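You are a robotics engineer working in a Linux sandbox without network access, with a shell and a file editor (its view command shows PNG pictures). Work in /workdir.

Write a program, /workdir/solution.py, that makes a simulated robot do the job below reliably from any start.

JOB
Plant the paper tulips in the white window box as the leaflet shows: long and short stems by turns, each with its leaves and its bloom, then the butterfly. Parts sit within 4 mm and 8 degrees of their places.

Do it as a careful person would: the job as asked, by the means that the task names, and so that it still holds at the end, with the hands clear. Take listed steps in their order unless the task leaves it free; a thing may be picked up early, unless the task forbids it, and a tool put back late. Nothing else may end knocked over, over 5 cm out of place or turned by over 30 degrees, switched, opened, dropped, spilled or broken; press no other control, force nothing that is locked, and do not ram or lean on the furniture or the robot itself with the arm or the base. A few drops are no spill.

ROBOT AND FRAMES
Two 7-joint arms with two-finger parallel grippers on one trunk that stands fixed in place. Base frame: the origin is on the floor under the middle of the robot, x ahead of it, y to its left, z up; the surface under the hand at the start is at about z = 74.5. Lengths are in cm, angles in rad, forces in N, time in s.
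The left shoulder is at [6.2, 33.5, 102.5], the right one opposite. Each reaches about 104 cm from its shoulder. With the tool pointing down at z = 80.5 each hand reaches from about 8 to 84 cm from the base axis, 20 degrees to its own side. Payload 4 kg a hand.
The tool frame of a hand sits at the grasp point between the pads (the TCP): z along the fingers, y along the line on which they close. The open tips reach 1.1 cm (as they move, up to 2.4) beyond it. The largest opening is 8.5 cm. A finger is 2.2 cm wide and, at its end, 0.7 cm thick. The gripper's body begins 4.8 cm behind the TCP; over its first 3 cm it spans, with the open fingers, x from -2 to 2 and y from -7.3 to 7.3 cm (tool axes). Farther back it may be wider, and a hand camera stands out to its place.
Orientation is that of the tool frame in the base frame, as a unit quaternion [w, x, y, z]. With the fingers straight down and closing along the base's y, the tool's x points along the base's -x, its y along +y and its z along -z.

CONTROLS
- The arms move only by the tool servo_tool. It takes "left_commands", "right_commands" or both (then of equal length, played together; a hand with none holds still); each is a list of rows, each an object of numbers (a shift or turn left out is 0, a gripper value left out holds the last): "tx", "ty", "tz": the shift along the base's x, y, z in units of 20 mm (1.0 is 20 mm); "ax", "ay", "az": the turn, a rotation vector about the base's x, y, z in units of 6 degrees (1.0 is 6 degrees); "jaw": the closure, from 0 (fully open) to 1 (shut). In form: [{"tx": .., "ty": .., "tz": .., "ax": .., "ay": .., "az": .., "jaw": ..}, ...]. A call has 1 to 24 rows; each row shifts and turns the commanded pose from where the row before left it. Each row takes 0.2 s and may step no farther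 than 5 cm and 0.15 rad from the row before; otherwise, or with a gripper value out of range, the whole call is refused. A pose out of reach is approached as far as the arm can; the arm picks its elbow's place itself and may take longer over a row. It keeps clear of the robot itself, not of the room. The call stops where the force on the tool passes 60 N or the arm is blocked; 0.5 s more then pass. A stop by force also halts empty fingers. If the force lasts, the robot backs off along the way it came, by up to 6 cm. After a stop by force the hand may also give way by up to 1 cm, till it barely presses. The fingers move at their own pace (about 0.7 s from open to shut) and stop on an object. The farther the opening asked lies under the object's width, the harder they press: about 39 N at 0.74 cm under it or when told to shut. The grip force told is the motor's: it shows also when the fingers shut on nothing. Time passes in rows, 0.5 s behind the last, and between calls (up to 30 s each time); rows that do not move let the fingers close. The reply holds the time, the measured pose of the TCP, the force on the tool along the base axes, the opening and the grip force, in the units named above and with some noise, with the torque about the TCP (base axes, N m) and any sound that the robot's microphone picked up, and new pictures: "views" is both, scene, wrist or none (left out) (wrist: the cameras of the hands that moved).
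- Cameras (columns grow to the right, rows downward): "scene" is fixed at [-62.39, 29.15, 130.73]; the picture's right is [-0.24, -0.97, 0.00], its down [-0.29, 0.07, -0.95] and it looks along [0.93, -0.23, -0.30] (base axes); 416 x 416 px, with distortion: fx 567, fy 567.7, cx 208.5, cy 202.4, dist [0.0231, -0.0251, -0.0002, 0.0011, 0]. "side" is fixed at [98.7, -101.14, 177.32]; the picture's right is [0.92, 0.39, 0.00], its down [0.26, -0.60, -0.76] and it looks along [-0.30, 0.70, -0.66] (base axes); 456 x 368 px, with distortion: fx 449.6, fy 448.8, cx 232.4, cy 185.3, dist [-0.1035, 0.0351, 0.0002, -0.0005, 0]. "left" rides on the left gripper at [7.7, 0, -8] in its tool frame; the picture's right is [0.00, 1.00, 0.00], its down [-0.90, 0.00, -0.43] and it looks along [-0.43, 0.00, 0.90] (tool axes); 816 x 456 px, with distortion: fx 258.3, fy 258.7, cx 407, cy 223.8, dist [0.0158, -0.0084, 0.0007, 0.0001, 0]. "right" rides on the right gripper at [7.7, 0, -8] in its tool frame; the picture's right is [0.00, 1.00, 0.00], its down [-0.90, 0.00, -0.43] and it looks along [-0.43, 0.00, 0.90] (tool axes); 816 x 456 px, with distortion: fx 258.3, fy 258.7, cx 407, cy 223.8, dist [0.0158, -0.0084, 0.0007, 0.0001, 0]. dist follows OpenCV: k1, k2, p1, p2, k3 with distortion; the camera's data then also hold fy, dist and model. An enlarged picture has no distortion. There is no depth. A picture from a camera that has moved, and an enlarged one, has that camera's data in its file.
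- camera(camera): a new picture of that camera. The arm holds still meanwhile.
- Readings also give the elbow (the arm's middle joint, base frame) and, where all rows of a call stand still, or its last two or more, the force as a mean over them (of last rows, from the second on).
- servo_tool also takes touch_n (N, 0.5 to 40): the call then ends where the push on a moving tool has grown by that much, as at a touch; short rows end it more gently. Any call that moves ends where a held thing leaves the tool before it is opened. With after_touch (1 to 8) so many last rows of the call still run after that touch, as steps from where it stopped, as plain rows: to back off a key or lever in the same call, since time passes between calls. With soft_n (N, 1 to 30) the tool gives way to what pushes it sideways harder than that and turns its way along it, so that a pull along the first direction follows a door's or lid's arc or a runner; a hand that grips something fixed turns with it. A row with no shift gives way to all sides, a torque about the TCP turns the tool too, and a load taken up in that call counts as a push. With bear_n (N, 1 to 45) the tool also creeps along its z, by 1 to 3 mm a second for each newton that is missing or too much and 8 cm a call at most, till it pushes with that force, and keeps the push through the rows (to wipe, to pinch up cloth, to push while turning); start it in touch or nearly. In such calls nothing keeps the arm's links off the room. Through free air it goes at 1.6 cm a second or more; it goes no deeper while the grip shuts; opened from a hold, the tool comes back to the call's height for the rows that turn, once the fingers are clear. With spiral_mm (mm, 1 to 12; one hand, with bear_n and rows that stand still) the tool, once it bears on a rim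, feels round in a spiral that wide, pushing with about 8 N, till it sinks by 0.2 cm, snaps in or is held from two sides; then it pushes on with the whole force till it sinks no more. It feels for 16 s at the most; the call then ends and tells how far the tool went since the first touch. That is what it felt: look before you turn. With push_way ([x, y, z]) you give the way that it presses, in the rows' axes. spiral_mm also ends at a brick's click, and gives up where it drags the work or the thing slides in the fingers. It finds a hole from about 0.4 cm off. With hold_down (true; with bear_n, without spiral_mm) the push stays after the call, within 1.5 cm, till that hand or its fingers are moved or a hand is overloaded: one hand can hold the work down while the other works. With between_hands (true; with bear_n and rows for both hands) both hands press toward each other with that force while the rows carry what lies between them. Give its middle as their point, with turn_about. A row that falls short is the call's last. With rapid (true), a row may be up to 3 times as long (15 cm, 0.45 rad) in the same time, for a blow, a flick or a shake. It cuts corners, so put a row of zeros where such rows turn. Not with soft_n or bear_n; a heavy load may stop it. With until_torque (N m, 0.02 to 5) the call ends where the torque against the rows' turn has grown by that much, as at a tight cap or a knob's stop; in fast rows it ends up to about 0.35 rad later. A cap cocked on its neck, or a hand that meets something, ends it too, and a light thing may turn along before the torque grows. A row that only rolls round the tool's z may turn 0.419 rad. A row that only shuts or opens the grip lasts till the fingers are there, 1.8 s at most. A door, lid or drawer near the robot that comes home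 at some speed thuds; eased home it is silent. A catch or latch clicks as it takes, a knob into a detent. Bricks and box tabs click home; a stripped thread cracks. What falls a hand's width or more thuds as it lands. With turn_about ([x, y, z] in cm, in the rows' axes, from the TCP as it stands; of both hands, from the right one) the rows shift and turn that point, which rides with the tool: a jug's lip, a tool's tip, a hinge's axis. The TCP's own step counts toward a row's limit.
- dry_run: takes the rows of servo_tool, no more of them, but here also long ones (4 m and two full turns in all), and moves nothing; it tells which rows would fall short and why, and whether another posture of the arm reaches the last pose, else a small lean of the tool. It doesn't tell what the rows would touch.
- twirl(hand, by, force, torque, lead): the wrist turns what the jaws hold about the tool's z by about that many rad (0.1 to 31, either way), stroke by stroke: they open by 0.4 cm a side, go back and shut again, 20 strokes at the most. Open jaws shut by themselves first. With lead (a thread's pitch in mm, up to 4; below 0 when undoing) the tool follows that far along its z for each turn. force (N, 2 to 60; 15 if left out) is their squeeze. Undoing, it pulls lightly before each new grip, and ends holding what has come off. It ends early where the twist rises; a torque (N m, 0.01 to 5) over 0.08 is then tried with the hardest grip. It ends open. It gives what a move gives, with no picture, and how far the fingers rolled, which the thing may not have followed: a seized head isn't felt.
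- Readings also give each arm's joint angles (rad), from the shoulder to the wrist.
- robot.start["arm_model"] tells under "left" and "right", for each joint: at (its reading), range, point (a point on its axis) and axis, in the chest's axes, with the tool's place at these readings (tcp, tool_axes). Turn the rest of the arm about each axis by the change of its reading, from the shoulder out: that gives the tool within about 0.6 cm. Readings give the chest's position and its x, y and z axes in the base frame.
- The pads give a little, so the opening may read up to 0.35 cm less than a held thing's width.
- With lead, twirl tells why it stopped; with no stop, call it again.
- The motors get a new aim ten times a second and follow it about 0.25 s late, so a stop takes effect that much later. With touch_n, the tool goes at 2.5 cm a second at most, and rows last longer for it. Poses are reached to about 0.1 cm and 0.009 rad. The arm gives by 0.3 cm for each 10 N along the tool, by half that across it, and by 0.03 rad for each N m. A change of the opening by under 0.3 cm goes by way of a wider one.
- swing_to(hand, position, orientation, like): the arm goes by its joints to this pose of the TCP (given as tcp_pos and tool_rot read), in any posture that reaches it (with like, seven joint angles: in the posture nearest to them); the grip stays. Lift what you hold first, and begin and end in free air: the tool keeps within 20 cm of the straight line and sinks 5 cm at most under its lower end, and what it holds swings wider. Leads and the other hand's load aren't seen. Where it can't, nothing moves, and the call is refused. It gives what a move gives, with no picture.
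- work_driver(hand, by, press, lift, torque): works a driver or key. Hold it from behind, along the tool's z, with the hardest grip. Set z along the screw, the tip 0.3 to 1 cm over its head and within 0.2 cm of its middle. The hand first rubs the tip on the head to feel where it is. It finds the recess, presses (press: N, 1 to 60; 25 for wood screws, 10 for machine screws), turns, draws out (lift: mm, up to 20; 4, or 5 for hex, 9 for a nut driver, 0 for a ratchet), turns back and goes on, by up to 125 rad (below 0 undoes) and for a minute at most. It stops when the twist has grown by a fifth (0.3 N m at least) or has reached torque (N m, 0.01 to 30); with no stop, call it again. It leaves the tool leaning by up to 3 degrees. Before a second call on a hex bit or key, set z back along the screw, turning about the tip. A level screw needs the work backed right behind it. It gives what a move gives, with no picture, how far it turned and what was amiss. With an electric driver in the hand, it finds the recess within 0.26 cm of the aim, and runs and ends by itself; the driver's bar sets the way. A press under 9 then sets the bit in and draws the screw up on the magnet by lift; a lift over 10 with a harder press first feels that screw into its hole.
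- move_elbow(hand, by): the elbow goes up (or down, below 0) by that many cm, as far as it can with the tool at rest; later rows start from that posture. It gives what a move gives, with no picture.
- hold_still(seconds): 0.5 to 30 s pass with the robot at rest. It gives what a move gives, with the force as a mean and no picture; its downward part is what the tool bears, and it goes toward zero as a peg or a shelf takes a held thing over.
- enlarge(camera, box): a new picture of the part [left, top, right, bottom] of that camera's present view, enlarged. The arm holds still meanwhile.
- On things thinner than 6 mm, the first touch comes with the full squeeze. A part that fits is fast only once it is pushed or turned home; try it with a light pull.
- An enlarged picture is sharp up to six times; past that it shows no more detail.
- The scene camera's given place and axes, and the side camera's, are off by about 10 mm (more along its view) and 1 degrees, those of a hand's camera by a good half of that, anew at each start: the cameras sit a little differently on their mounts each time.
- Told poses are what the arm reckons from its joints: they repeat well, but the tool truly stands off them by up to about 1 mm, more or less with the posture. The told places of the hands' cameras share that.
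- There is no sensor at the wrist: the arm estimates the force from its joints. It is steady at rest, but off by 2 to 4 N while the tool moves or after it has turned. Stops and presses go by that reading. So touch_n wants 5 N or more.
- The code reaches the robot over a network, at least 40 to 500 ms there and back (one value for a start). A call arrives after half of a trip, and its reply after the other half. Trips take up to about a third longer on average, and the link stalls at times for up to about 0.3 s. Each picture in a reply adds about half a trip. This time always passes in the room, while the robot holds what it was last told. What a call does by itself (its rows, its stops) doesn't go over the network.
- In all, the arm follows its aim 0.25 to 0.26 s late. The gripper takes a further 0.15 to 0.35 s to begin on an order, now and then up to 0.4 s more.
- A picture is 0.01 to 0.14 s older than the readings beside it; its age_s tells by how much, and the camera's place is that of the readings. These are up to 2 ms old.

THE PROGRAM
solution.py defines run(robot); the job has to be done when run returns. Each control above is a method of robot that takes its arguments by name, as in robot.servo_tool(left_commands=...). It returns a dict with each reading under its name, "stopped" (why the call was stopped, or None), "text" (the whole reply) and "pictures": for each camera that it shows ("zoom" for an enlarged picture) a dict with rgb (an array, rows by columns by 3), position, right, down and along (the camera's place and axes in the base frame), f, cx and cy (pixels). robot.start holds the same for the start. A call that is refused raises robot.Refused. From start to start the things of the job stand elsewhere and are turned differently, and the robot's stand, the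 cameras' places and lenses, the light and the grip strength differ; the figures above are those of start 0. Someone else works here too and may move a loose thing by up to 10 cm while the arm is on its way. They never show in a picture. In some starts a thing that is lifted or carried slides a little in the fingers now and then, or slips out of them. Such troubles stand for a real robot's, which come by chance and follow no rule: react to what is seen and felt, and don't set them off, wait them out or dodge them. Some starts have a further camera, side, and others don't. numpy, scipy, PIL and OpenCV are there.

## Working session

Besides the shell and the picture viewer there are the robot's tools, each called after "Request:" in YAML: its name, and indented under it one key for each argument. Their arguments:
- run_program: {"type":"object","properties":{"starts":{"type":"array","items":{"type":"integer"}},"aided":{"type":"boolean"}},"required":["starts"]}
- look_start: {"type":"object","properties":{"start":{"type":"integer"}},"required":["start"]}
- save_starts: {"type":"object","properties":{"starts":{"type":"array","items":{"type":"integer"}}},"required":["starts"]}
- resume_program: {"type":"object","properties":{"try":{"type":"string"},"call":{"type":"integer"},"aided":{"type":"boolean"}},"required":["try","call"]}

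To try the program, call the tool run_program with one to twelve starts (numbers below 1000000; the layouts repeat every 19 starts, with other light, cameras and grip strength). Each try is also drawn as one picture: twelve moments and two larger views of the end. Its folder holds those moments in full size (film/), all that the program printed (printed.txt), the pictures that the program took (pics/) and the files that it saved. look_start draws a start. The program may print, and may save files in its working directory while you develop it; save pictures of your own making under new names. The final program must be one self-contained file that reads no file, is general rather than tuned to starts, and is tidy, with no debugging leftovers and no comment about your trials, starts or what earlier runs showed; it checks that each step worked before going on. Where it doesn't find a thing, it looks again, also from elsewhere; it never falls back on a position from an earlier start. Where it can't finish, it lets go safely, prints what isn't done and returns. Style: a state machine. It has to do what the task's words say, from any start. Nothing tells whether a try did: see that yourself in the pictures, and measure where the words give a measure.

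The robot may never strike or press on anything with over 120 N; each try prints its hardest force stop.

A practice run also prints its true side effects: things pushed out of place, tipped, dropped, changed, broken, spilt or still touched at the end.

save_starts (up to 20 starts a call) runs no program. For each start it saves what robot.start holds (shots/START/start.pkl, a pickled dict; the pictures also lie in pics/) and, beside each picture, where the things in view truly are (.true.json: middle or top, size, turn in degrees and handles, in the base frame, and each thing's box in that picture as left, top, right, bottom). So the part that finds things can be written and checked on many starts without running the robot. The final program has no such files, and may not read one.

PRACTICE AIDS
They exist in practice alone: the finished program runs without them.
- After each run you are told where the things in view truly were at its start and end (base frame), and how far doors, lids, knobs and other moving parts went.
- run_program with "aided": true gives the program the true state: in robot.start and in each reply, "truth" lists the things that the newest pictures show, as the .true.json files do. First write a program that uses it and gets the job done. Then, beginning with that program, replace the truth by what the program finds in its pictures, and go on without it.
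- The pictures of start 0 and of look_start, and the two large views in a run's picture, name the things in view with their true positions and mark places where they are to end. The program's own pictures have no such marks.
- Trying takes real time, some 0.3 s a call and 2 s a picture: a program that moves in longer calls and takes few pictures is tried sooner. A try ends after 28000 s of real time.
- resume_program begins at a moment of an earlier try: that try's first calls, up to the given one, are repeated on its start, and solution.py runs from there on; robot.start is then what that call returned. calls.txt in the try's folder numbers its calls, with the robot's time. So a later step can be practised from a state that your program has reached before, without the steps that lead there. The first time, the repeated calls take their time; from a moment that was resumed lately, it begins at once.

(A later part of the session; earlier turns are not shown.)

```bash
cd /workdir; cat src/e_view* src/f_box* src/g_fit*
```

```text
# ---------------------------------------------------------------------------------------------
# Pictures

# The range of hue in degrees, and of saturation.
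COLOURS = {
    "red": (-8, 11, 0.5, 1), "orange": (11, 33, 0.55, 1), "yellow": (35, 65, 0.58, 1), "green": (70, 150, 0.25, 1),
    "blue": (170, 228, 0.2, 1), "purple": (245, 295, 0.25, 1), "pink": (300, 352, 0.25, 1), "wood": (25, 50, 0.22, 0.62),
}


class View:
    """One picture of a hand camera."""

    def __init__(self, picture, arm):
        self.rgb, self.arm, self.opening = picture["rgb"], arm, arm.width
        self.focal, self.centre = picture["f"], np.array([picture["cx"], picture["cy"]])
        self.told = frame(picture["position"], picture["down"], picture["along"])
        self.size = np.array(self.rgb.shape[1::-1])

    @property
    def tool(self):
        return self.told @ inverse(CAMERA_MOUNT)

    @property
    def camera(self):
        return self.told @ self.arm.camera_error

    @property
    def eye(self):
        return self.camera[:3, 3]

    def project(self, points, camera=None):
        """The pixels and depths of points."""
        local = carry(inverse(self.camera if camera is None else camera), points)
        depth = np.maximum(local[..., 2], 0.5)
        return self.centre + self.focal * local[..., :2] / depth[..., None], depth

    def contains(self, pixels, border=0):
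        return ((pixels >= border) & (pixels <= self.size - 1 - border)).all(-1)

    def on_level(self, pixels, height):
        """The points at this height that show at these pixels."""
        rays = np.c_[(pixels - self.centre) / self.focal, np.ones(len(pixels))] @ self.camera[:3, :3].T
        return self.eye + rays * (height - self.eye[2]) / np.minimum(rays[:, 2:], -1e-3)

    @cached_property
    def colours(self):
        """An image with one bit for each of the colours."""
        smooth = cv2.GaussianBlur(self.rgb.astype(np.float32) / 255, (0, 0), 0.5)
        hue, saturation, value = cv2.split(cv2.cvtColor(smooth, cv2.COLOR_RGB2HSV))
        masks = [((hue - first) % 360 < last - first) & (saturation > palest) & (saturation <= fullest)
                 for first, last, palest, fullest in COLOURS.values()]
        tinted = (saturation * value > 0.035) & ((saturation > 0.3) | (value > 0.4))
        return np.packbits(masks, axis=0, bitorder="little")[0] * tinted

    def mask(self, colour):
        """Which pixels have this colour."""
        return self.colours & (1 << list(COLOURS).index(colour)) > 0

    def read(self, image, pixels):
        """An image's values at the nearest pixels."""
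        columns, rows = np.moveaxis(np.clip(np.round(pixels), 0, self.size - 1).astype(int), -1, 0)
        return image[rows, columns]

    def shows(self, points, screens):
        """Whether points lie in the picture, with neither the hand nor a screen before them."""
        to_tool = inverse(self.tool)
        by_hand = hand_shape(round(self.opening, 1)).hide(carry(to_tool, self.eye), carry(to_tool, points), 0.1)
        pixels, depth = self.project(points)
        return self.contains(pixels, 3) & (depth > 3) & ~by_hand & ~screens.hide(self.eye, points, 0.15)

    def hull(self, points):
        """The indices of the points that span their convex outline, in turn, and their pixels."""
        pixels = self.project(points)[0]
        order = cv2.convexHull(pixels.astype(np.float32), returnPoints=False).ravel()
        return order, pixels[order]

    def cover(self, parts):
        """The pixels that these parts cover or nearly touch."""
        image = np.zeros(self.rgb.shape[:2], np.uint8)
        for part in parts:
            if self.project(part.middle)[1] > part.shape.radius:
                for piece in part.shape.pieces:
                    cv2.fillConvexPoly(image, np.round(self.hull(carry(part.place, piece))[1]).astype(np.int32), 1)
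        return cv2.dilate(image, np.ones((5, 5), np.uint8)) > 0

    def edge_offsets(self, pixels, normals, colour, reach):
        """How far along each normal the colour's nearest outer edge lies, in pixels; inf without one."""
        steps = np.arange(-int(reach) - 2, int(reach) + 3)
        inside = self.read(self.mask(colour), pixels[:, None] + steps[:, None] * normals[:, None])
        leaving = inside[:, :-2] & ~inside[:, 1:-1] & ~inside[:, 2:]
        nearest = np.where(leaving, np.abs(steps[:-2] + 0.5), np.inf).argmin(1)
        offsets = steps[nearest] + 0.5
        span = np.linspace(-2.25, 2.25, 10) * np.clip(self.focal / 400, 1, 1.8)
        for _ in range(2):
            across = (pixels[:, None] + (offsets[:, None] + span)[..., None] * normals[:, None]).astype(np.float32)
            profile = cv2.remap(self.rgb, across[..., 0], across[..., 1], cv2.INTER_LINEAR).astype(float)
            profile -= profile[:, -1:]
            share = (profile * profile[:, :1]).sum(-1) / ((profile[:, :1] ** 2).sum(-1) + 1)
            offsets = offsets + np.clip(np.clip(share, 0, 1).sum(1) - 5, -2, 2) * (span[1] - span[0])
        return np.where(leaving.any(1) & (length(profile[:, 0]) > 12), offsets, np.inf)


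# ---------------------------------------------------------------------------------------------
# Finding the window box, and calibrating a hand camera on its holes


def dark_spots(view, radius):
    """Pixels of small dark spots on a brownish ground, the plainest first."""
    rgb = view.rgb.astype(np.float32) + 8
    shade = np.log(rgb.mean(2))
    kernel = cv2.getStructuringElement(cv2.MORPH_ELLIPSE, (2 * int(radius * 1.8) + 3,) * 2)
    depth = cv2.morphologyEx(cv2.GaussianBlur(shade, (0, 0), radius / 2), cv2.MORPH_BLACKHAT, kernel)
    around = cv2.GaussianBlur(rgb, (0, 0), 2 * radius)
    brown = (around[..., 0] > 1.1 * around[..., 2]) & (around[..., 0] > around[..., 1])
    rows, columns = np.nonzero((depth == cv2.dilate(depth, kernel)) & (depth > 0.12) & brown)
    order = np.argsort(-depth[rows, columns])[:120]
    return np.c_[columns, rows][order].astype(float)


def find_kit(view):
    """The kit's frame, from a row of six dark spots; None if the view shows no such row."""
    level = SURFACE_HEIGHT + MAT_THICKNESS + SOIL_LEVEL
    spots = view.on_level(dark_spots(view, 0.5 * view.focal / (view.eye[2] - level)), level)
    spots = spots[length(spots - view.eye) < 110]
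    best, least = None, 0.35
    if len(spots) < len(HOLES):
        return None
    tree = cKDTree(spots)
    for first, last in combinations(spots, 2):
        if abs(length(last - first) / HOLES[-1, 0] - 1) < 0.12:
            if np.cross(Z, last - first) @ first < 0:
                first, last = last, first
            miss = tree.query(first + HOLES[:, :1] / HOLES[-1, 0] * (last - first))[0].max()
            if miss < least:
                best, least = frame(first - SOIL_LEVEL * Z, np.cross(Z, last - first), Z), miss
    return best


def hole_pixel(view, hole, reach):
    """The middle of the round dark hole that shows within reach cm of its expected place, or None."""
    pixel, depth = view.project(hole)
    scale = view.focal / depth
    half = int((reach + 1.0) * scale) + 2
    if not view.contains(pixel, half):
        return None
    corner = np.round(pixel).astype(int) - half
    patch = view.rgb[corner[1]:corner[1] + 2 * half + 1, corner[0]:corner[0] + 2 * half + 1].astype(np.float32)
    shade = cv2.GaussianBlur(patch.mean(2), (0, 0), 0.6)
    rim = carry(pose(hole), round_piece((0.5, 0)))
    spread = np.cov((view.project(rim)[0] - pixel).T, bias=True) * 2
    offsets = np.indices(shade.shape)[::-1].reshape(2, -1).T

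    def radii(middle):
        away = offsets - middle
        return np.sqrt((away @ np.linalg.inv(spread) * away).sum(1)).reshape(shade.shape)

    smooth = cv2.GaussianBlur(shade, (0, 0), 0.25 * scale)
    contrast = smooth / (cv2.GaussianBlur(np.minimum(shade, np.median(shade)), (0, 0), 0.9 * scale) + 1)
    middle = offsets[np.where(length(offsets - half) < reach * scale, contrast.ravel(), 9).argmin()].astype(float)
    for _ in range(4):
        radius = radii(middle)
        ring, core = shade[(radius > 1.35) & (radius < 1.9)], shade[radius < 0.6]
        if len(core) < 3 or np.median(core) > 0.75 * np.median(ring):
            return None
        ground, dark = np.median(ring), np.median(core)
        weights = np.clip(2 * (ground - shade) / (ground - dark) - 0.5, 0, 1) * (radius < 1.45)
        middle = weights.ravel() @ offsets / weights.sum()
    fill = weights.sum() / (np.pi * np.sqrt(np.linalg.det(spread)))
    plain = np.percentile(np.abs(ring - ground), 90) < 0.6 * (ground - dark)
    return corner + middle if plain and 0.5 < fill < 1.4 else None


def calibrate(arm, views, kit, holes, kit_is_known):
    """Fits the camera's true seat on the hand to the holes in the views. Returns the kit's frame, fitted too."""
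    def unpack(values):
        place = twisted(kit, np.r_[values[6:9], 0, 0, values[9]], kit[:3, 3])
        return twisted(np.eye(4), values[:6], np.zeros(3)), place

    def misses(values):
        error, place = unpack(values)
        result = [values / np.r_[[0.6] * 3, [0.012] * 3, kit_spread, [0.03] * 3 * len(views)]]
        for view, slack, found in zip(views, values[10:].reshape(-1, 3), sightings):
            camera = moved(view.told @ error, slack)
            result += [(view.project(carry(place, hole), camera)[0] - pixel) / 0.25 for hole, pixel in found]
        return np.concatenate(result)

    kit_spread = (0.04, 0.04, 0.04, 0.001) if kit_is_known else (3, 3, 0.15, 0.1)
    values, place = np.zeros(10 + 3 * len(views)), kit
    for reach in (2.0, 0.8, 0.4):
        pixels = [[(hole, hole_pixel(view, carry(place, hole), reach)) for hole in holes] for view in views]
        sightings = [[(hole, pixel) for hole, pixel in row if pixel is not None] for row in pixels]
        sightings = [found if len(found) >= 3 else [] for found in sightings]
        if sum(map(bool, sightings)) < 4:
            raise Setback("too few views of the holes")
        fit = least_squares(misses, values, loss="soft_l1", f_scale=1.5)
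        values = fit.x
        arm.camera_error, place = unpack(values)
    if np.median(np.abs(fit.fun[len(values):])) > 2:
        arm.camera_error = np.eye(4)
        raise Setback("the views of the holes disagree")
    arm.calibrated = True
    return kit if kit_is_known else place


# ---------------------------------------------------------------------------------------------
# Fitting a part's shape to pictures


def outline(view, shape, place):
    """Points on the shape's outline in a view, their outward normals, and the piece of each."""
    scale = view.focal / view.project(carry(place, shape.middle))[1]
    points, normals, owners, hulls = [], [], [], []
    for index, piece in enumerate(shape.pieces):
        corners = carry(place, piece)
        order, pixels = view.hull(corners)
        sides = np.roll(pixels, -1, 0) - pixels
        outward = unit(sides[:, ::-1] * (1, -1))
        ends = np.cumsum(length(sides))
        marks = np.linspace(0, ends[-1], int(np.clip(ends[-1] / scale / 0.25, 4, 200)), endpoint=False) + 0.01
        side = np.minimum(np.searchsorted(ends, marks), len(ends) - 1)
        left = ((ends[side] - marks) / (length(sides)[side] + 1e-9))[:, None]
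        points.append(left * corners[order[side]] + (1 - left) * corners[np.roll(order, -1)[side]])
        normals.append(outward[side])
        owners.append(np.full(len(side), index))
        hulls.append((outward, (outward * pixels).sum(1)))
    points, normals, owners = map(np.concatenate, (points, normals, owners))
    beyond = view.project(points)[0] + 1.5 * normals
    free = np.all([(beyond @ outward.T - limits).max(1) > 0 for outward, limits in hulls], axis=0)
    return points[free], normals[free], owners[free]


@dataclass
class Tally:
    """How many points of an outline lie on an edge, how many do not, and what share of it shows."""
    agreeing: int
    failing: int
    shown: float

    @property
    def confirms(self):
        return self.shown > 0.2 and self.agreeing > 1.5 * self.failing

    @property
    def refutes(self):
        return self.shown > 0.3 and self.agreeing < 0.7 * self.failing


class Sight:
    """What one view can tell of one part."""

    def __init__(self, view, part, place, scene):
        self.view, self.part, self.screens = view, part, scene.screens()
        depth = view.project(carry(place, part.shape.middle))[1]
        self.clutter = view.cover(other for other in scene.located(but=[part])
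                                  if other.colour == part.colour or view.project(other.middle)[1] < depth)

    def edges(self, place, reach):
        """The outline's points that show, their normals, the offsets in cm of the edges seen beside
        them, the blur of these in cm, and the share of the outline that shows."""
        view, part = self.view, self.part
        points, normals, owners = outline(view, part.shape, place)
        pixels, depth = view.project(points)
        shown = view.shows(points, self.screens) & ~view.read(self.clutter, pixels)
        points, normals, owners, pixels, depth = (v[shown] for v in (points, normals, owners, pixels, depth))
        scale, offsets = view.focal / depth, np.full(len(points), np.inf)
        wooden = (owners == 0) & (part.shape is BUTTERFLY)
        for colour, some in (("wood", wooden), (part.colour, ~wooden)):
            if some.any():
                offsets[some] = view.edge_offsets(pixels[some], normals[some], colour, reach * scale.mean())
        return points, normals, offsets / scale, 0.25 / scale + 0.002 * depth + 0.01, shown.sum() / max(len(shown), 1)

    def tally(self, place, slack=0.05):
        _, _, offsets, blur, shown = self.edges(place, 0.4 + slack)
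        agreeing = int((np.abs(offsets) < slack + 1.5 * blur).sum())
        return Tally(agreeing, len(offsets) - agreeing, shown)

    def equations(self, place, reach, within):
        """Weighted rows that tie a small motion, in the frame within, to the edges."""
        points, normals, offsets, blur, _ = self.edges(place, reach)
        found = np.isfinite(offsets)
        points, normals, offsets, blur = (v[found] for v in (points, normals, offsets, blur))
        local = carry(inverse(self.view.camera), points)
        ways = np.c_[normals, -(normals * local[:, :2]).sum(1) / local[:, 2]] @ self.view.camera[:3, :3].T
        ways = ways @ within[:3, :3]
        weights = 0.35 / blur / (1 + (offsets / np.maximum(0.4 * reach, 2 * blur)) ** 2)
        return np.c_[ways, np.cross(carry(inverse(within), points), ways), offsets] * weights[:, None]


@dataclass
class Guess:
    """An expected place, with the spread of its shifts (cm) and turns (degrees) in some frame."""
    place: np.ndarray
    within: np.ndarray
    spread: tuple = (2, 2, 2, 40, 40, 40)


def fit_place(sights, guess, reaches, start=None):
    """The place at which a part's outline best lies on the edges in all the views."""
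    place = guess.place if start is None else start
    stiffness = 1 / np.r_[guess.spread[:3], np.radians(guess.spread[3:])]
    for reach in reaches:
        within = place @ inverse(guess.place) @ guess.within
        change = inverse(guess.within) @ within
        stray = np.r_[change[:3, 3], rotation_between(np.eye(4), change)]
        rows = np.vstack([np.c_[np.diag(stiffness), -stray * stiffness], np.diag([2, 2, 2, 6, 6, 6, 0])[:6],
                          *(sight.equations(place, reach, within) for sight in sights)])
        step = np.linalg.lstsq(rows[:, :6], rows[:, 6], rcond=None)[0]
        place = within @ twisted(np.eye(4), step, np.zeros(3)) @ inverse(within) @ place
    return place


def resting_guess(part, place, scene):
    """What to expect of a part near this place: that it is in a hole, on a stem, upright on a table, or none of these."""
    if part.shape in STEMS and place[2, 2] < 0:
        place = place @ part.shape.symmetries[-1]
    upright = frame(place[:3, 3], scene.kit[:3, 1] if part.shape in STEMS else place[:3, 1], Z)
    height = place[2, 3] - scene.kit[2, 3]
    holes = carry(scene.kit, np.vstack([HOLES, RACK_HOLES]))
    nearest = length(holes[:, :2] - carry(place, part.shape.core * Z)[:2]).argmin()
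    if part.shape in RODS and place[2, 2] > 0.9 and length((holes[nearest] - place[:3, 3])[:2]) < 2.2:
        foot = holes[nearest] - (HOLE_DEPTH if nearest < len(HOLES) else RACK_LEVEL) * Z
        if part.shape is BUTTERFLY and nearest >= len(HOLES):
            waist = foot + RACK_LEVEL / 2 * Z
            return Guess(pose(waist - RACK_LEVEL / 2 * place[:3, 2], place[:3, :3]), pose(waist), (0.1, 0.1, 0.15, 8, 8, 40))
        return Guess(pose(foot, upright[:3, :3]), pose(holes[nearest]), (0.1, 0.1, 0.15, 2, 2, 40))
    mouth = scene.mouth(part, place)
    if mouth is not None and height > SOIL_LEVEL - 1:
        on_stem = mouth - SOCKET_DEPTH * Z if part.shape is BLOOM else holes[nearest]
        on_stem = pose((*on_stem[:2], place[2, 3]), upright[:3, :3])
        return Guess(on_stem, on_stem, (0.08, 0.08, 1, 2, 2, 40))
    if place[2, 2] > 0.99 and abs(height) < 0.5:
        return Guess(moved(upright, -height * Z), pose(place[:3, 3]), (2, 2, 0.12, 0.4, 0.4, 40))
    if place[2, 2] > 0.99 and height < 0:
        return Guess(upright, upright, (2, 2, 2, 0.4, 0.4, 40))
    return Guess(place, pose(carry(place, part.shape.middle)))


def refit(part, place, sights, scene):
    """The part's place by these sights, starting from a rough one."""
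    for reaches in ((0.9, 0.7, 0.5, 0.4), (0.3, 0.2, 0.15, 0.15)):
        place = fit_place(sights, resting_guess(part, place, scene), reaches)
    return place


def witnesses(sights, place):
    """The sights that confirm a place, and how many more points of the outlines agree than disagree."""
    tallies = [sight.tally(place) for sight in sights]
    confirming = [sight for sight, tally in zip(sights, tallies) if tally.confirms]
    return confirming, sum(tally.agreeing - tally.failing for tally in tallies)


def spread_of(sights, point):
    """The widest angle between the lines of sight to a point, in degrees."""
    rays = unit(np.reshape([sight.view.eye - point for sight in sights], (-1, 3)))
    return np.degrees(np.arccos(np.clip((rays @ rays.T).min(initial=1), -1, 1)))


def fit_held(view, part, scene):
    """The place of the part in the fingers; None if the view refutes it. It most likely sits as it did,
    else it has sagged and swung about the pads, else it has shifted some other way between them."""
    sight, pads = Sight(view, part, part.place, scene), backed(view.tool, -1.3)
    plumb = frame(pads[:3, 3], pads[:3, 1], np.cross(np.cross(pads[:3, 1], Z), pads[:3, 1]))
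    starts = [twisted(part.place, np.r_[-sag * Z, np.radians(swing) * pads[:3, 1]], pads[:3, 3])
              for sag, swing in product((0, 0.8, 1.8), (0, -10, 10, -25, 25, -45, 45))]
    cases = [(1, (0.1, 0.15, 0.1, 1.5, 1.5, 1.5), starts[:1]), (0.94, (0.1, 0.15, 1, 2, 20, 2), starts),
             (0.82, (1, 0.15, 1, 3, 20, 3), starts)]
    fits = []
    for odds, spread, some in cases:
        for start in some:
            place = fit_place([sight], Guess(part.place, plumb, spread), (0.8, 0.6, 0.4, 0.3, 0.2, 0.15, 0.15), start)
            _, _, offsets, blur, _ = sight.edges(place, 0.3)
            fits.append((odds * (np.exp(-(offsets / (1.5 * blur)) ** 2) - 0.3).sum(), place))
    best = max(fits, key=lambda fit: fit[0])[1]
    return best if sight.tally(best).confirms else None if sight.tally(part.place, 0.2).refutes else part.place


# ---------------------------------------------------------------------------------------------
# Searching for parts

CELL = 0.5
SEARCH_CORNER, SEARCH_CELLS = np.array([-33, -31, -4.5]), np.array([204, 132, 60])


@lru_cache(maxsize=None)
def all_turns():
    """Orientations about 20 degrees apart."""
    return np.array([turn(Z, heading) @ turn(Y, tilt) @ turn(Z, spin)
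                     for tilt in range(10, 180, 20) for spin in range(0, 360, 20)
                     for heading in np.linspace(0, 360, round(18 * np.sin(np.radians(tilt))), endpoint=False)])


class ColourHull:
    """The cells of space that have a colour in two views or more, and lack it in hardly any."""

    def __init__(self, views, colour, scene):
        self.views, self.grid = views, scene.kit @ pose(SEARCH_CORNER)
        self.screens, self.solids = scene.screens(), Boxes(scene.fixtures())
        coarse = np.argwhere(np.ones(SEARCH_CELLS // 3)) * 3 + 1
        near = self.holds(self.misses(coarse, colour), 1.2).reshape(SEARCH_CELLS // 3)
        cells = np.argwhere(np.kron(ndimage.binary_dilation(near), np.ones((3, 3, 3), bool)))
        cells = cells[self.solids.gap(self.points(cells)) > -0.3]
        misses = self.misses(cells, colour)
        self.doubt = np.ones(SEARCH_CELLS, np.float32)
        self.doubt[tuple(cells.T)] = (np.nansum(np.minimum(misses, 1), 0) + 0.3) / (np.isfinite(misses).sum(0) + 1)
        cells = cells[self.holds(misses, 0)]
        self.cells = cells[self.screens.gap(self.points(cells)) > 0.7]

    def points(self, cells):
        return carry(self.grid, CELL * cells)

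    def misses(self, cells, colour):
        """How far each view has each cell outside the colour, in cm; nan where it cannot tell."""
        result = np.full((len(self.views), len(cells)), np.nan, np.float32)
        for row, view in zip(result, self.views):
            own = view.mask(colour)
            if colour == "blue":
                own = ndimage.binary_closing(own, np.ones((11, 11)))
            outside = cv2.distanceTransform((~own).astype(np.uint8), cv2.DIST_L2, 3)
            others = np.any([view.mask(name) for name in COLOURS if name not in (colour, "wood")], axis=0)
            others = ndimage.binary_dilation(others) & (outside > 0)
            for first in range(0, len(cells), 8000):
                points = self.points(cells[first:first + 8000])
                pixels, depth = view.project(points)
                known = view.shows(points, self.screens) & ~view.read(others, pixels)
                row[first:first + 8000][known] = (view.read(outside, pixels) * depth / view.focal)[known]
        return result

    @staticmethod
    def holds(misses, slack):
        votes = (misses < 0.2 + slack).sum(0)
        return (votes >= 2) & ((misses > 0.4 + slack).sum(0) <= votes // 5)

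    def take_lump(self, known):
        """The largest connected group of cells that no known part accounts for; None if there is none."""
        for part in known:
            skin = cKDTree(carry(part.place, part.shape.skin))
            self.cells = self.cells[skin.query(self.points(self.cells), distance_upper_bound=1.2)[0] > 1.2]
        filled = np.zeros(SEARCH_CELLS, bool)
        filled[tuple(self.cells.T)] = True
        labels = ndimage.label(filled, np.ones((3, 3, 3)))[0][tuple(self.cells.T)]
        largest = labels == np.bincount(labels, minlength=1).argmax()
        return self.cells[largest] if largest.sum() >= 12 else None

    def discard(self, lump):
        self.cells = self.cells[cKDTree(lump).query(self.cells)[0] > 0]

    def places(self, shape, lump, turns, count):
        """Different places for a shape in a lump, with these turns, at which it best keeps within the colour."""
        origins, probes = lump[np.argsort(self.doubt[tuple(lump.T)], kind="stable")[:400]], shape.points
        if shape is BUTTERFLY:
            origins = np.round(lump.mean(0)).astype(int) + np.array(list(product((-1, 0, 1), (-1, 0, 1), range(-2, 3))))
            probes = probes[probes[:, 1] > 0.45]
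        probes = probes[::len(probes) // 40 + 1] - shape.core
        strides = np.array(self.doubt.strides) // self.doubt.itemsize
        offsets = np.round(carry(turns, probes) / CELL).astype(int) @ strides
        cost = np.array([self.doubt.take(origin + offsets, mode="clip").mean(1) for origin in origins @ strides])
        places, cost = moved(turns, CELL * origins[cost.argmin(0)]) @ pose(-shape.core), cost.min(0)
        if shape is BUTTERFLY:
            stick = carry(places, line((0, 0, 0.5), (0, 0, 9), 1.3)).reshape(-1, 3) / CELL
            misses = np.nan_to_num(np.minimum(self.misses(stick, "wood"), 1), nan=0.3).mean(0)
            cost += 0.3 * (misses + (self.solids.gap(self.points(stick)) < 0)).reshape(len(places), -1).mean(1)
        found = []
        for place in self.grid @ places[np.argsort(cost)[:200]]:
            if len(found) < count and all(shape.distance(place, other) > 0.5 * shape.radius for other in found):
                found.append(place)
        return found

    def starts(self, shape, lump):
        """Likely places for a shape in a lump: at rest on a table, or leaning anyhow."""
        count = 9 if shape is BUTTERFLY else 1 if shape in STEMS else 2
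        resting = [self.places(shape, lump, np.array(turns_about_z(36)) @ rest, count) for rest in shape.rests]
        return sum(resting, []) + self.places(shape, lump, all_turns(), count + 1)


@dataclass
class Match:
    score: float = 0
    place: np.ndarray = None
    sights: list = field(default_factory=list)


def match_from(part, start, views, scene):
    sights = [Sight(view, part, start, scene) for view in views]
    place = refit(part, start, sights, scene)
    confirming, score = witnesses(sights, place)
    return Match(score, place, confirming)


def best_match(part, starts, points, views, scene):
    """The best fit, from these starts near some points, that views from different sides confirm."""
    def evidence(view):
        pixels, depth = view.project(points)
        return (view.read(view.mask(part.colour), pixels) & view.contains(pixels)).sum() * (view.focal / depth.mean()) ** 0.3

    plainest = sorted(views, key=evidence)[-3:]
    sights = [Sight(view, part, starts[0], scene) for view in plainest]
    places = [fit_place(sights, resting_guess(part, start, scene), (1.2, 0.9, 0.7, 0.5, 0.3)) for start in starts]
    places.sort(key=lambda place: -witnesses(sights, place)[1])
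    best = max((match_from(part, place, views, scene) for place in places[:3]), key=lambda match: match.score)
    if part.shape not in STEMS:
        spun = [match_from(part, best.place @ turn(Z, angle), views, scene) for angle in (-35, 35)]
        best = max(best, *spun, key=lambda match: match.score)
    in_the_open = Boxes(scene.fixtures()).gap(carry(best.place, part.shape.middle)) > 0
    return best if in_the_open and best.score > 40 and spread_of(best.sights, points.mean(0)) > 12 else Match()


def search(scene, views):
    """Locates those missing parts that show in two or more of the views."""
    for colour in dict.fromkeys(part.colour for part in scene.missing()):
        hull = ColourHull(views, colour, scene)
        for _ in range(16 if colour == "green" else 3):
            lump = hull.take_lump(scene.located())
            wanted = {part.name: part for part in scene.missing() if part.colour == colour}
            if lump is None or not wanted:
                break
            matches = {part: best_match(part, hull.starts(part.shape, lump), hull.points(lump), views, scene)
                       for part in wanted.values()}
            part, match = max(matches.items(), key=lambda item: item[1].score)
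            part.place, part.sights = match.place, match.sights
            if part.place is None:
                hull.discard(lump)
```

```bash
cd /workdir; ls runs | tail -15; for s in 2 0; do echo == $s; grep -n -i -A60 'choose butterfly' runs/013_start$s/log.txt | cut -c1-190 | head -60; done
```

```text
011_start8
011_start9
012_start0
012_start12
012_start5
013_start0
013_start1
013_start10
013_start13
013_start2
013_start3
013_start5
013_start6
013_start7
013_start8
== 2
183:434 874s choose butterfly [-21.1  13.6   0.6] cost 13.0 left w 0.8 tilt 16 az -1 cpu 31
184-449 953s approach choose err [-0.01 -0.13  0.04] tilt 86.3/86 yaw 56/-123.0 
185-451 953s choose -> inspect [('leaf pair', array([22. ,  0. ,  7.3])), ('leaf pair', array([16.4,  0. ,  7.3])), ('leaf pair', array([0.1, 0. , 7.3])), ('leaf pair', array([11. ,  0. ,  7
186-451 977s inspect missing [] 
187:460 977s choose butterfly [-21.2  13.6   0.5] cost 10.0 left w 0.8 tilt 16 az -4 cpu 28
188-460 1013s approach grasp err [ 0.06 -0.07 -0.11] tilt 85.6/86 yaw 57/-123.0 
189-   held 468 113/0 0.90 foot [-0.01  0.07 -0.08] rot [ 0.2 -0.2 -0.4] err [ 0.08  0.02 -0.03] tilt 85.8/86 yaw 57/-123.0
190-462 1022s grasp width 0.80 
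191-   refused 471 swing_to it found no way there; nothing moved
192-   refused 473 swing_to it found no way there; nothing moved
193-468 1045s bring aim stage [-14.  -16.5   0. ] up 1.00 tilt 70 az -60 
194-   held 478 107/5 0.89 foot [ 0.01  0.07 -0.09] rot [ 0.2 -0.6 -0.4] err [-0.01 -0.02 -0.1 ] tilt 0.6/0 yaw 165/-15.0
195-476 1046s aim mouth [0.   0.   2.65] 
196-   stop 486 the force on the tool changed by as much [36.04 12.92 81.67] [ 1.  -0.3  1.8]
197-478 1061s insert release left [-0.02 -0.06 -0.07] f [ 1.  -0.3  1.8] 
198-486 1065s release 1 [] err [ 0.04  0.07 -0.12] tilt 1.9/1 yaw 165/-15.0 
199:489 1065s choose butterfly [-13.7 -17.    6.9] cost 0.6 right w 0.8 tilt 51 az 164 
200-490 1074s approach grasp err [ 0.    0.01 -0.12] tilt 1.8/1 yaw 165/-15.0 
201-   held 499 67/35 0.59 foot [ 0.04 -0.04 -0.25] rot [1.3 5.1 0.4] err [-0.16  0.27  0.09] tilt 3.8/2 yaw 163/-19.0
202-492 1084s grasp width 0.80 
203-   noway 0 500
204-   noway 1 500
205-   noway 2 500
206-   noway 3 500
207-499 1122s bring aim stage [-14.  -16.5   0. ] up 1.00 tilt 50 az -164 cpu 31
208-   held 503 64/35 0.57 foot [ 0.04 -0.04 -0.25] rot [1.7 2.6 1.2] err [-0.07 -0.05 -0.02] tilt 2.9/1 yaw -167/11.0
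209-501 1123s aim mouth [-0.3   0.2   2.65] 
210-   stop 509 the force on the tool changed by as much [36.43 10.31 84.52] [ 1.  -0.3  0.9]
211-503 1134s insert aim left [-0.28  0.15  5.98] f [0.5 0.4 1.2] 
212-   held 513 67/34 0.58 foot [-0.03  0.03  0.09] rot [ 1.  -0.7  1. ] err [-0.09 -0.02 -0.03] tilt 0.8/2 yaw -166/13.0
213-511 1135s aim mouth [-0.32  0.19  2.65] 
214-   stop 515 the force on the tool changed by as much [36.48 10.32 84.56] [-1.   0.6  0.3]
215-   stop 522 the force on the tool changed by as much [36.74 10.24 83.17] [ 1.7 -2.8  0.9]
216-   stop 527 the force on the tool changed by as much [36.6  10.49 84.56] [0.8 0.4 1.2]
217-   stop 531 the force on the tool changed by as much [36.39 10.53 84.54] [-0.6  0.8  1.3]
218-   stop 535 the force on the tool changed by as much [36.25 10.3  84.54] [-1.2  0.1  0.2]
219-   stop 538 the force on the tool changed by as much [36.31 10.16 84.56] [-0.7  0.6  1.6]
220-   stop 547 the force on the tool changed by as much [36.63 10.08 81.74] [0.5 1.  0.4]
221-513 1182s insert release left [-0.13 -0.06  0.01] f [0.5 1.  0.4] 
222-547 1187s release 0 [] err [-0.16 -0.25 -0.16] tilt 8.0/5 yaw -165/14.0 
223-550 1187s choose -> inspect [('butterfly', array([-13.1, -17.2,   6.9]))] 
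224-550 1198s inspect missing [] 
225:557 1198s choose butterfly [-13.2 -16.8   7. ] cost 0.6 right w 0.8 tilt 74 az 148 
226-   noway 4 558
227-557 1210s approach grasp err [ 0.05  0.09 -0.05] tilt 5.5/5 yaw -167/14.0 
228-   held 566 85/16 0.89 foot [ 0.03  0.06 -0.  ] rot [ 0.9  0.1 -0.2] err [-0.02  0.13  0.02] tilt 5.5/6 yaw -166/14.0
229-560 1219s grasp width 0.76 
230-   noway 5 567
231-   noway 6 567
232-   noway 7 567
233-   noway 8 567
234-   noway 9 567
235-566 1264s bring aim stage [-14.    8.5   0. ] up 1.00 tilt 70 az 90 cpu 35
236-   held 571 91/9 0.88 foot [ 0.03  0.09 -0.  ] rot [ 1.2  0.2 -0.6] err [ 0.08 -0.01 -0.05] tilt 0.3/0 yaw 121/-58.0
237-569 1265s aim mouth [0.   0.   2.65] 
238-   stop 578 the force on the tool changed by as much [52.25 27.63 81.25] [ 1.8 -0.3  1.6]
239-571 1277s insert release left [0.06 0.01 0.06] f [ 1.8 -0.3  1.6] 
240-578 1282s release 0 [] err [-0.41 -0.28 -0.1 ] tilt 7.8/1 yaw 120/-60.0 
241-581 1282s choose -> inspect [('butterfly', array([-14.3,   7.4,   6.9]))] 
242-581 1294s inspect missing [] 
== 0
185:406 772s choose butterfly [-18.1   9.7   0.5] cost 18.1 right w 0.8 tilt 31 az 85 cpu 29
186-406 806s approach grasp err [ 0.   -0.01  0.  ] tilt 84.2/85 yaw -50/130.0 
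187-   held 414 108/31 0.87 foot [ 0.08 -0.01 -0.24] rot [0.5 0.1 0.2] err [-0.04  0.03  0.24] tilt 84.0/85 yaw -50/130.0
188-408 815s grasp width 0.80 
189-414 826s bring aim stage [ 37.9 -18.3   1.3] up 0.10 tilt 30 az 123 
190-   held 419 124/19 0.87 foot [ 0.03  0.07 -0.14] rot [0.4 0.3 0.1] err [ 0.1  -0.02  0.11] tilt 83.9/85 yaw -11/169.0
191-421 836s release 1 [] err [ 0.08  0.02 -0.04] tilt 84.0/85 yaw -11/169.0 
192-424 836s choose -> inspect [('butterfly', array([ 34. , -12.5,   0.6]))] 
193-424 850s inspect missing [] 
194:431 850s choose butterfly [ 34.  -12.5   0.7] cost 7.6 right w 0.8 tilt 13 az -61 cpu 30
195-431 883s approach grasp err [0.07 0.05 0.05] tilt 84.3/85 yaw -11/169.0 
196-   held 440 111/4 0.90 foot [ 0.01  0.12 -0.08] rot [ 0.  -0.2 -0.6] err [0.03 0.04 0.08] tilt 84.5/84 yaw -11/169.0
197-433 892s grasp width 0.80 
198-   refused 442 swing_to it found no way there; nothing moved
199-   refused 444 swing_to it found no way there; nothing moved
200-440 902s bring aim stage [-14.   -6.5   0. ] up 1.00 tilt 70 az 134 
201-   held 447 102/13 0.90 foot [-0.01  0.12 -0.08] rot [-0.1 -0.6 -0.5] err [ 0.   -0.05  0.09] tilt 1.0/1 yaw 0/-179.0
202-445 903s aim mouth [0.   0.   2.65] 
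203-   stop 452 the force on the tool changed by as much [42.6   8.74 81.22] [ 0.  -0.8 -0.7]
204-447 913s insert release left [0.01 0.04 0.03] f [ 0.  -0.8 -0.7] 
205-452 918s release 1 [] err [-0.01 -0.01  0.04] tilt 3.9/3 yaw -0/180.0 
206:455 918s choose butterfly [-14.6  -6.    7. ] cost 0.8 right w 0.8 tilt 53 az -2 
207-   noway 10 456
208-   noway 11 456
209-   noway 12 456
210-   noway 13 456
211-455 924s approach SETBACK no way to the butterfly
212:456 924s choose butterfly [-14.6  -6.    7. ] cost 0.8 right w 0.8 tilt 53 az -2 
213-   noway 14 456
214-   noway 15 456
215-   noway 16 456
216-   noway 17 456
217-456 924s approach SETBACK no way to the butterfly
218:456 924s choose butterfly [-14.6  -6.    7. ] cost 0.8 right w 0.8 tilt 53 az -2 
219-   noway 18 456
220-   noway 19 456
221-   noway 20 456
222-   noway 21 456
223-456 924s approach SETBACK no way to the butterfly
224:456 924s choose butterfly [-14.6  -6.    7. ] cost 0.8 right w 0.8 tilt 53 az -2 
225-   noway 22 456
226-   noway 23 456
227-   noway 24 456
228-   noway 25 456
229-456 924s approach SETBACK no way to the butterfly
230:456 924s choose butterfly [-14.6  -6.    7. ] cost 0.8 right w 0.8 tilt 53 az -2 
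231-   noway 26 456
232-   noway 27 456
233-   noway 28 456
234-   noway 29 456
235-456 924s approach SETBACK no way to the butterfly
236:456 924s choose butterfly [-14.6  -6.    7. ] cost 0.8 right w 0.8 tilt 53 az -2 
237-   noway 30 456
238-   noway 31 456
239-   noway 32 456
240-   noway 33 456
241-456 924s approach SETBACK no way to the butterfly
242:456 924s choose butterfly [-14.6  -6.    7. ] cost 0.8 right w 0.8 tilt 53 az -2 
243-   noway 34 456
244-   noway 35 456
```

```bash
cd /workdir; cat t16.py; for s in 10 8; do echo == $s; grep -n -i -A70 'choose butterfly' runs/013_start$s/log.txt | grep -v noway| cut -c1-170 | head -64; done
```

```text
exec(open('off.py').read())
d='runs/012_start0';E=events(d);n=max(k for k in E if k<=119);S,v,p,tr=state(d,n,E)
st=pickle.load(open('shots/0/start.pkl','rb'));J=Job(types.SimpleNamespace(start=st));J.scene=S;A=J.arm;A.calibrated=True
A.tool=v.tool;A.width=2.2;A.joints=postures('right',A.tool[None])[0][0];print(A.joints)
J.cleared=set(S.parts);print(J.plan(TASKS[5]).__name__,J.part.name)
k=J.picks[0];goal=backed(k.tool,STAND_OFF);ob=S.obstacles();then=[k.tool,moved(k.tool,k.station.rise*Z)]
print('best',postures('right',goal[None])[:2])
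for leave,arrive,goal,how in A.ways_to(goal):
    if how=='servo':
        path=straight_path([A.tool,leave,arrive,goal],1.5);t=follow('right',A.joints,path)
        print(how,round(leave[2,3]),A.path_is_clear(path,ob,3.8,None,1.5),t and t[0][-1])
    else:
        rising=straight_path([A.tool,leave],1.5);first,last=follow('right',A.joints,rising),A.posture_for([arrive,goal,*then]);print(how,round(leave[2,3]),bool(first),last)
        if first and last is not None:
            fr=[arm_frames('right',j) for j in np.linspace(first[0][-1],last,40)];arc=np.array([f[0] for f in fr]);print('    ',ob.hand_gap(arc,3.8).min(),ob.arm_gap(arc,np.array([f[2][3] for f in fr])).min())
d='runs/012_start12';E=events(d);n=max(E);S,v,p,tr=state(d,n,E);J.scene=S
for t in (TASKS[9],TASKS[15]):
    for p in S.located(but=[t.doer(S) for t in TASKS]):
        if p.name==t.name:
            R=Route(S,J.arms,p,S.kit@t.place);s=Station.at(p.place,p.shape,R.obstacles);c=R.access([s])[1]
            print(p.name,carry(inverse(S.kit),p.place[:3,3]),p.place[:3,2],'rise',s.rise,'feasible',np.isfinite(c).sum((1,2,3)),'direct',np.isfinite(R.direct).sum(1),len(R.picks(True)))
== 10
410:682 1416s choose butterfly [-7.  -4.4  0.6] cost 7.9 right w 0.8 tilt 36 az 73 cpu 30
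411-682 1450s approach grasp err [ 0.17 -0.05  0.07] tilt 85.3/85 yaw 92/-88.0 
412-   held 690 60/8 0.42 foot [-0.04  0.28  0.05] rot [-0.6 -0.3 -0.2] err [ 0.18 -0.15  0.16] tilt 85.1/85 yaw 92/-89.0
413-684 1460s grasp width 0.81 
414-690 1473s bring aim stage [27.7  0.   1. ] up 1.00 tilt 50 az -150 
415-   held 695 58/11 0.43 foot [-0.14  0.18  0.04] rot [-0.5 -1.   0.2] err [-0.05 -0.2  -0.12] tilt 0.8/1 yaw 15/-165.0
416-693 1474s aim mouth [-0.34  0.09  3.5 ] 
417-   stop 700 the force on the tool changed by as much [ 45.48 -31.11  83.67] [-0.1  0.6 -0.6]
418-695 1486s insert release left [-0.3   0.09  0.  ] f [-0.1  0.6 -0.6] 
419-700 1491s release 1 [array([ 0.25, 75.97])] err [ 0.13 -0.31 -0.1 ] tilt 1.2/1 yaw 14/-165.0 
420-703 1491s choose -> inspect [('butterfly', array([27.5, -0.3,  8. ]))] 
421-Traceback (most recent call last):
422-  File "solution.py", line 2123, in run
423-    try: JOB.run()
424-         ~~~~~~~^^
425-  File "solution.py", line 1667, in run
426-    state = state()
427-  File "solution.py", line 2099, in g
428-    try: nx=f(J,*a)
429-            ~^^^^^^
430-  File "solution.py", line 1715, in inspect
431-    self.views, self.hunts = tour(self.arm, self.scene, points, 3), 0
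432-                             ~~~~^^^^^^^^^^^^^^^^^^^^^^^^^^^^^^^^^
433-  File "solution.py", line 1593, in tour
434-    arm.travel(tool, obstacles)
435-    ~~~~~~~~~~^^^^^^^^^^^^^^^^^
436-  File "solution.py", line 2082, in travel
437-    try: _tr(self,goal,obstacles,opening,load,then)
438-         ~~~^^^^^^^^^^^^^^^^^^^^^^^^^^^^^^^^^^^^^^^
439-  File "solution.py", line 647, in travel
440-    if not (self.reach(goal, obstacles, opening, load, then) or
441-            ~~~~~~~~~~^^^^^^^^^^^^^^^^^^^^^^^^^^^^^^^^^^^^^^
442-  File "solution.py", line 655, in reach
443-    if not any(self.try_way(way, obstacles, widest, opening, load, then) for way in self.ways_to(goal)):
444-           ~~~^^^^^^^^^^^^^^^^^^^^^^^^^^^^^^^^^^^^^^^^^^^^^^^^^^^^^^^^^^^^^^^^^^^^^^^^^^^^^^^^^^^^^^^^^
445-  File "solution.py", line 655, in <genexpr>
446-    if not any(self.try_way(way, obstacles, widest, opening, load, then) for way in self.ways_to(goal)):
447-               ~~~~~~~~~~~~^^^^^^^^^^^^^^^^^^^^^^^^^^^^^^^^^^^^^^^^^^^^^
448-  File "solution.py", line 713, in try_way
449-    self.glide([goal], opening=opening)
450-    ~~~~~~~~~~^^^^^^^^^^^^^^^^^^^^^^^^^
451-  File "solution.py", line 587, in glide
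452-    return self.play(rows[:-1], **options)
453-           ~~~~~~~~~^^^^^^^^^^^^^^^^^^^^^^
454-  File "solution.py", line 566, in play
455-    self.read(self.robot.servo_tool(**{f"{self.side}_commands": rows[first:first + 24]}, **options))
456-              ~~~~~~~~~~~~~~~~~~~~~^^^^^^^^^^^^^^^^^^^^^^^^^^^^^^^^^^^^^^^^^^^^^^^^^^^^^^^^^^^^^^^^
457-  File "solution.py", line 2048, in f
458-    if s.t>LIMIT: raise RuntimeError('dev time limit')
459-                  ^^^^^^^^^^^^^^^^^^^^^^^^^^^^^^^^^^^^
460-RuntimeError: dev time limit
461-
== 8
223:547 1232s choose butterfly [  2.1 -19.8   0.7] cost 8.2 right w 0.8 tilt 8 az -79 cpu 35
224-547 1266s approach grasp err [-0.01 -0.03  0.25] tilt 77.8/79 yaw -36/144.0 
225-   held 555 105/7 0.88 foot [-0.1   0.14 -0.06] rot [-0.8 -1.1 -0.3] err [ 0.01 -0.08  0.22] tilt 78.9/79 yaw -36/144.0
226-549 1274s grasp width 0.78 
227-555 1279s bring aim stage [-14.  -16.5   0. ] up 1.00 tilt 69 az -179 
228-   held 558 108/3 0.87 foot [-0.12  0.23 -0.1 ] rot [-1.1 -1.7 -0.6] err [ 0.15 -0.03 -0.  ] tilt 1.6/2 yaw 44/-137.0
229-556 1280s aim mouth [0.   0.   2.65] 
230-   stop 560 the held thing left the tool; the comman [ 40.59 -15.8   85.18] [-0.3 -0.1  0. ]
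231-   sound 560 ['heard: thud']
232-558 1287s insert aim left [-0.02  0.03  6.05] f [ 0.8  1.  -2. ] 
233-562 1288s aim SETBACK the butterfly has slipped out
234-566 1292s choose -> inspect [('butterfly', array([-14.4, -16.5,  13. ]))] 
236-566 1309s inspect missing ['butterfly'] 
237-574 1309s choose -> hunt [] 
238-574 1333s hunt missing ['butterfly'] cpu 5
239-583 1333s choose -> hunt [] 
240-583 1374s hunt missing ['butterfly'] cpu 5
241-596 1374s choose -> hunt [] 
242-596 1396s hunt missing ['butterfly'] cpu 5
243-605 1396s choose SETBACK no way to fetch a butterfly
244-605 1396s choose -> finish [] 
```

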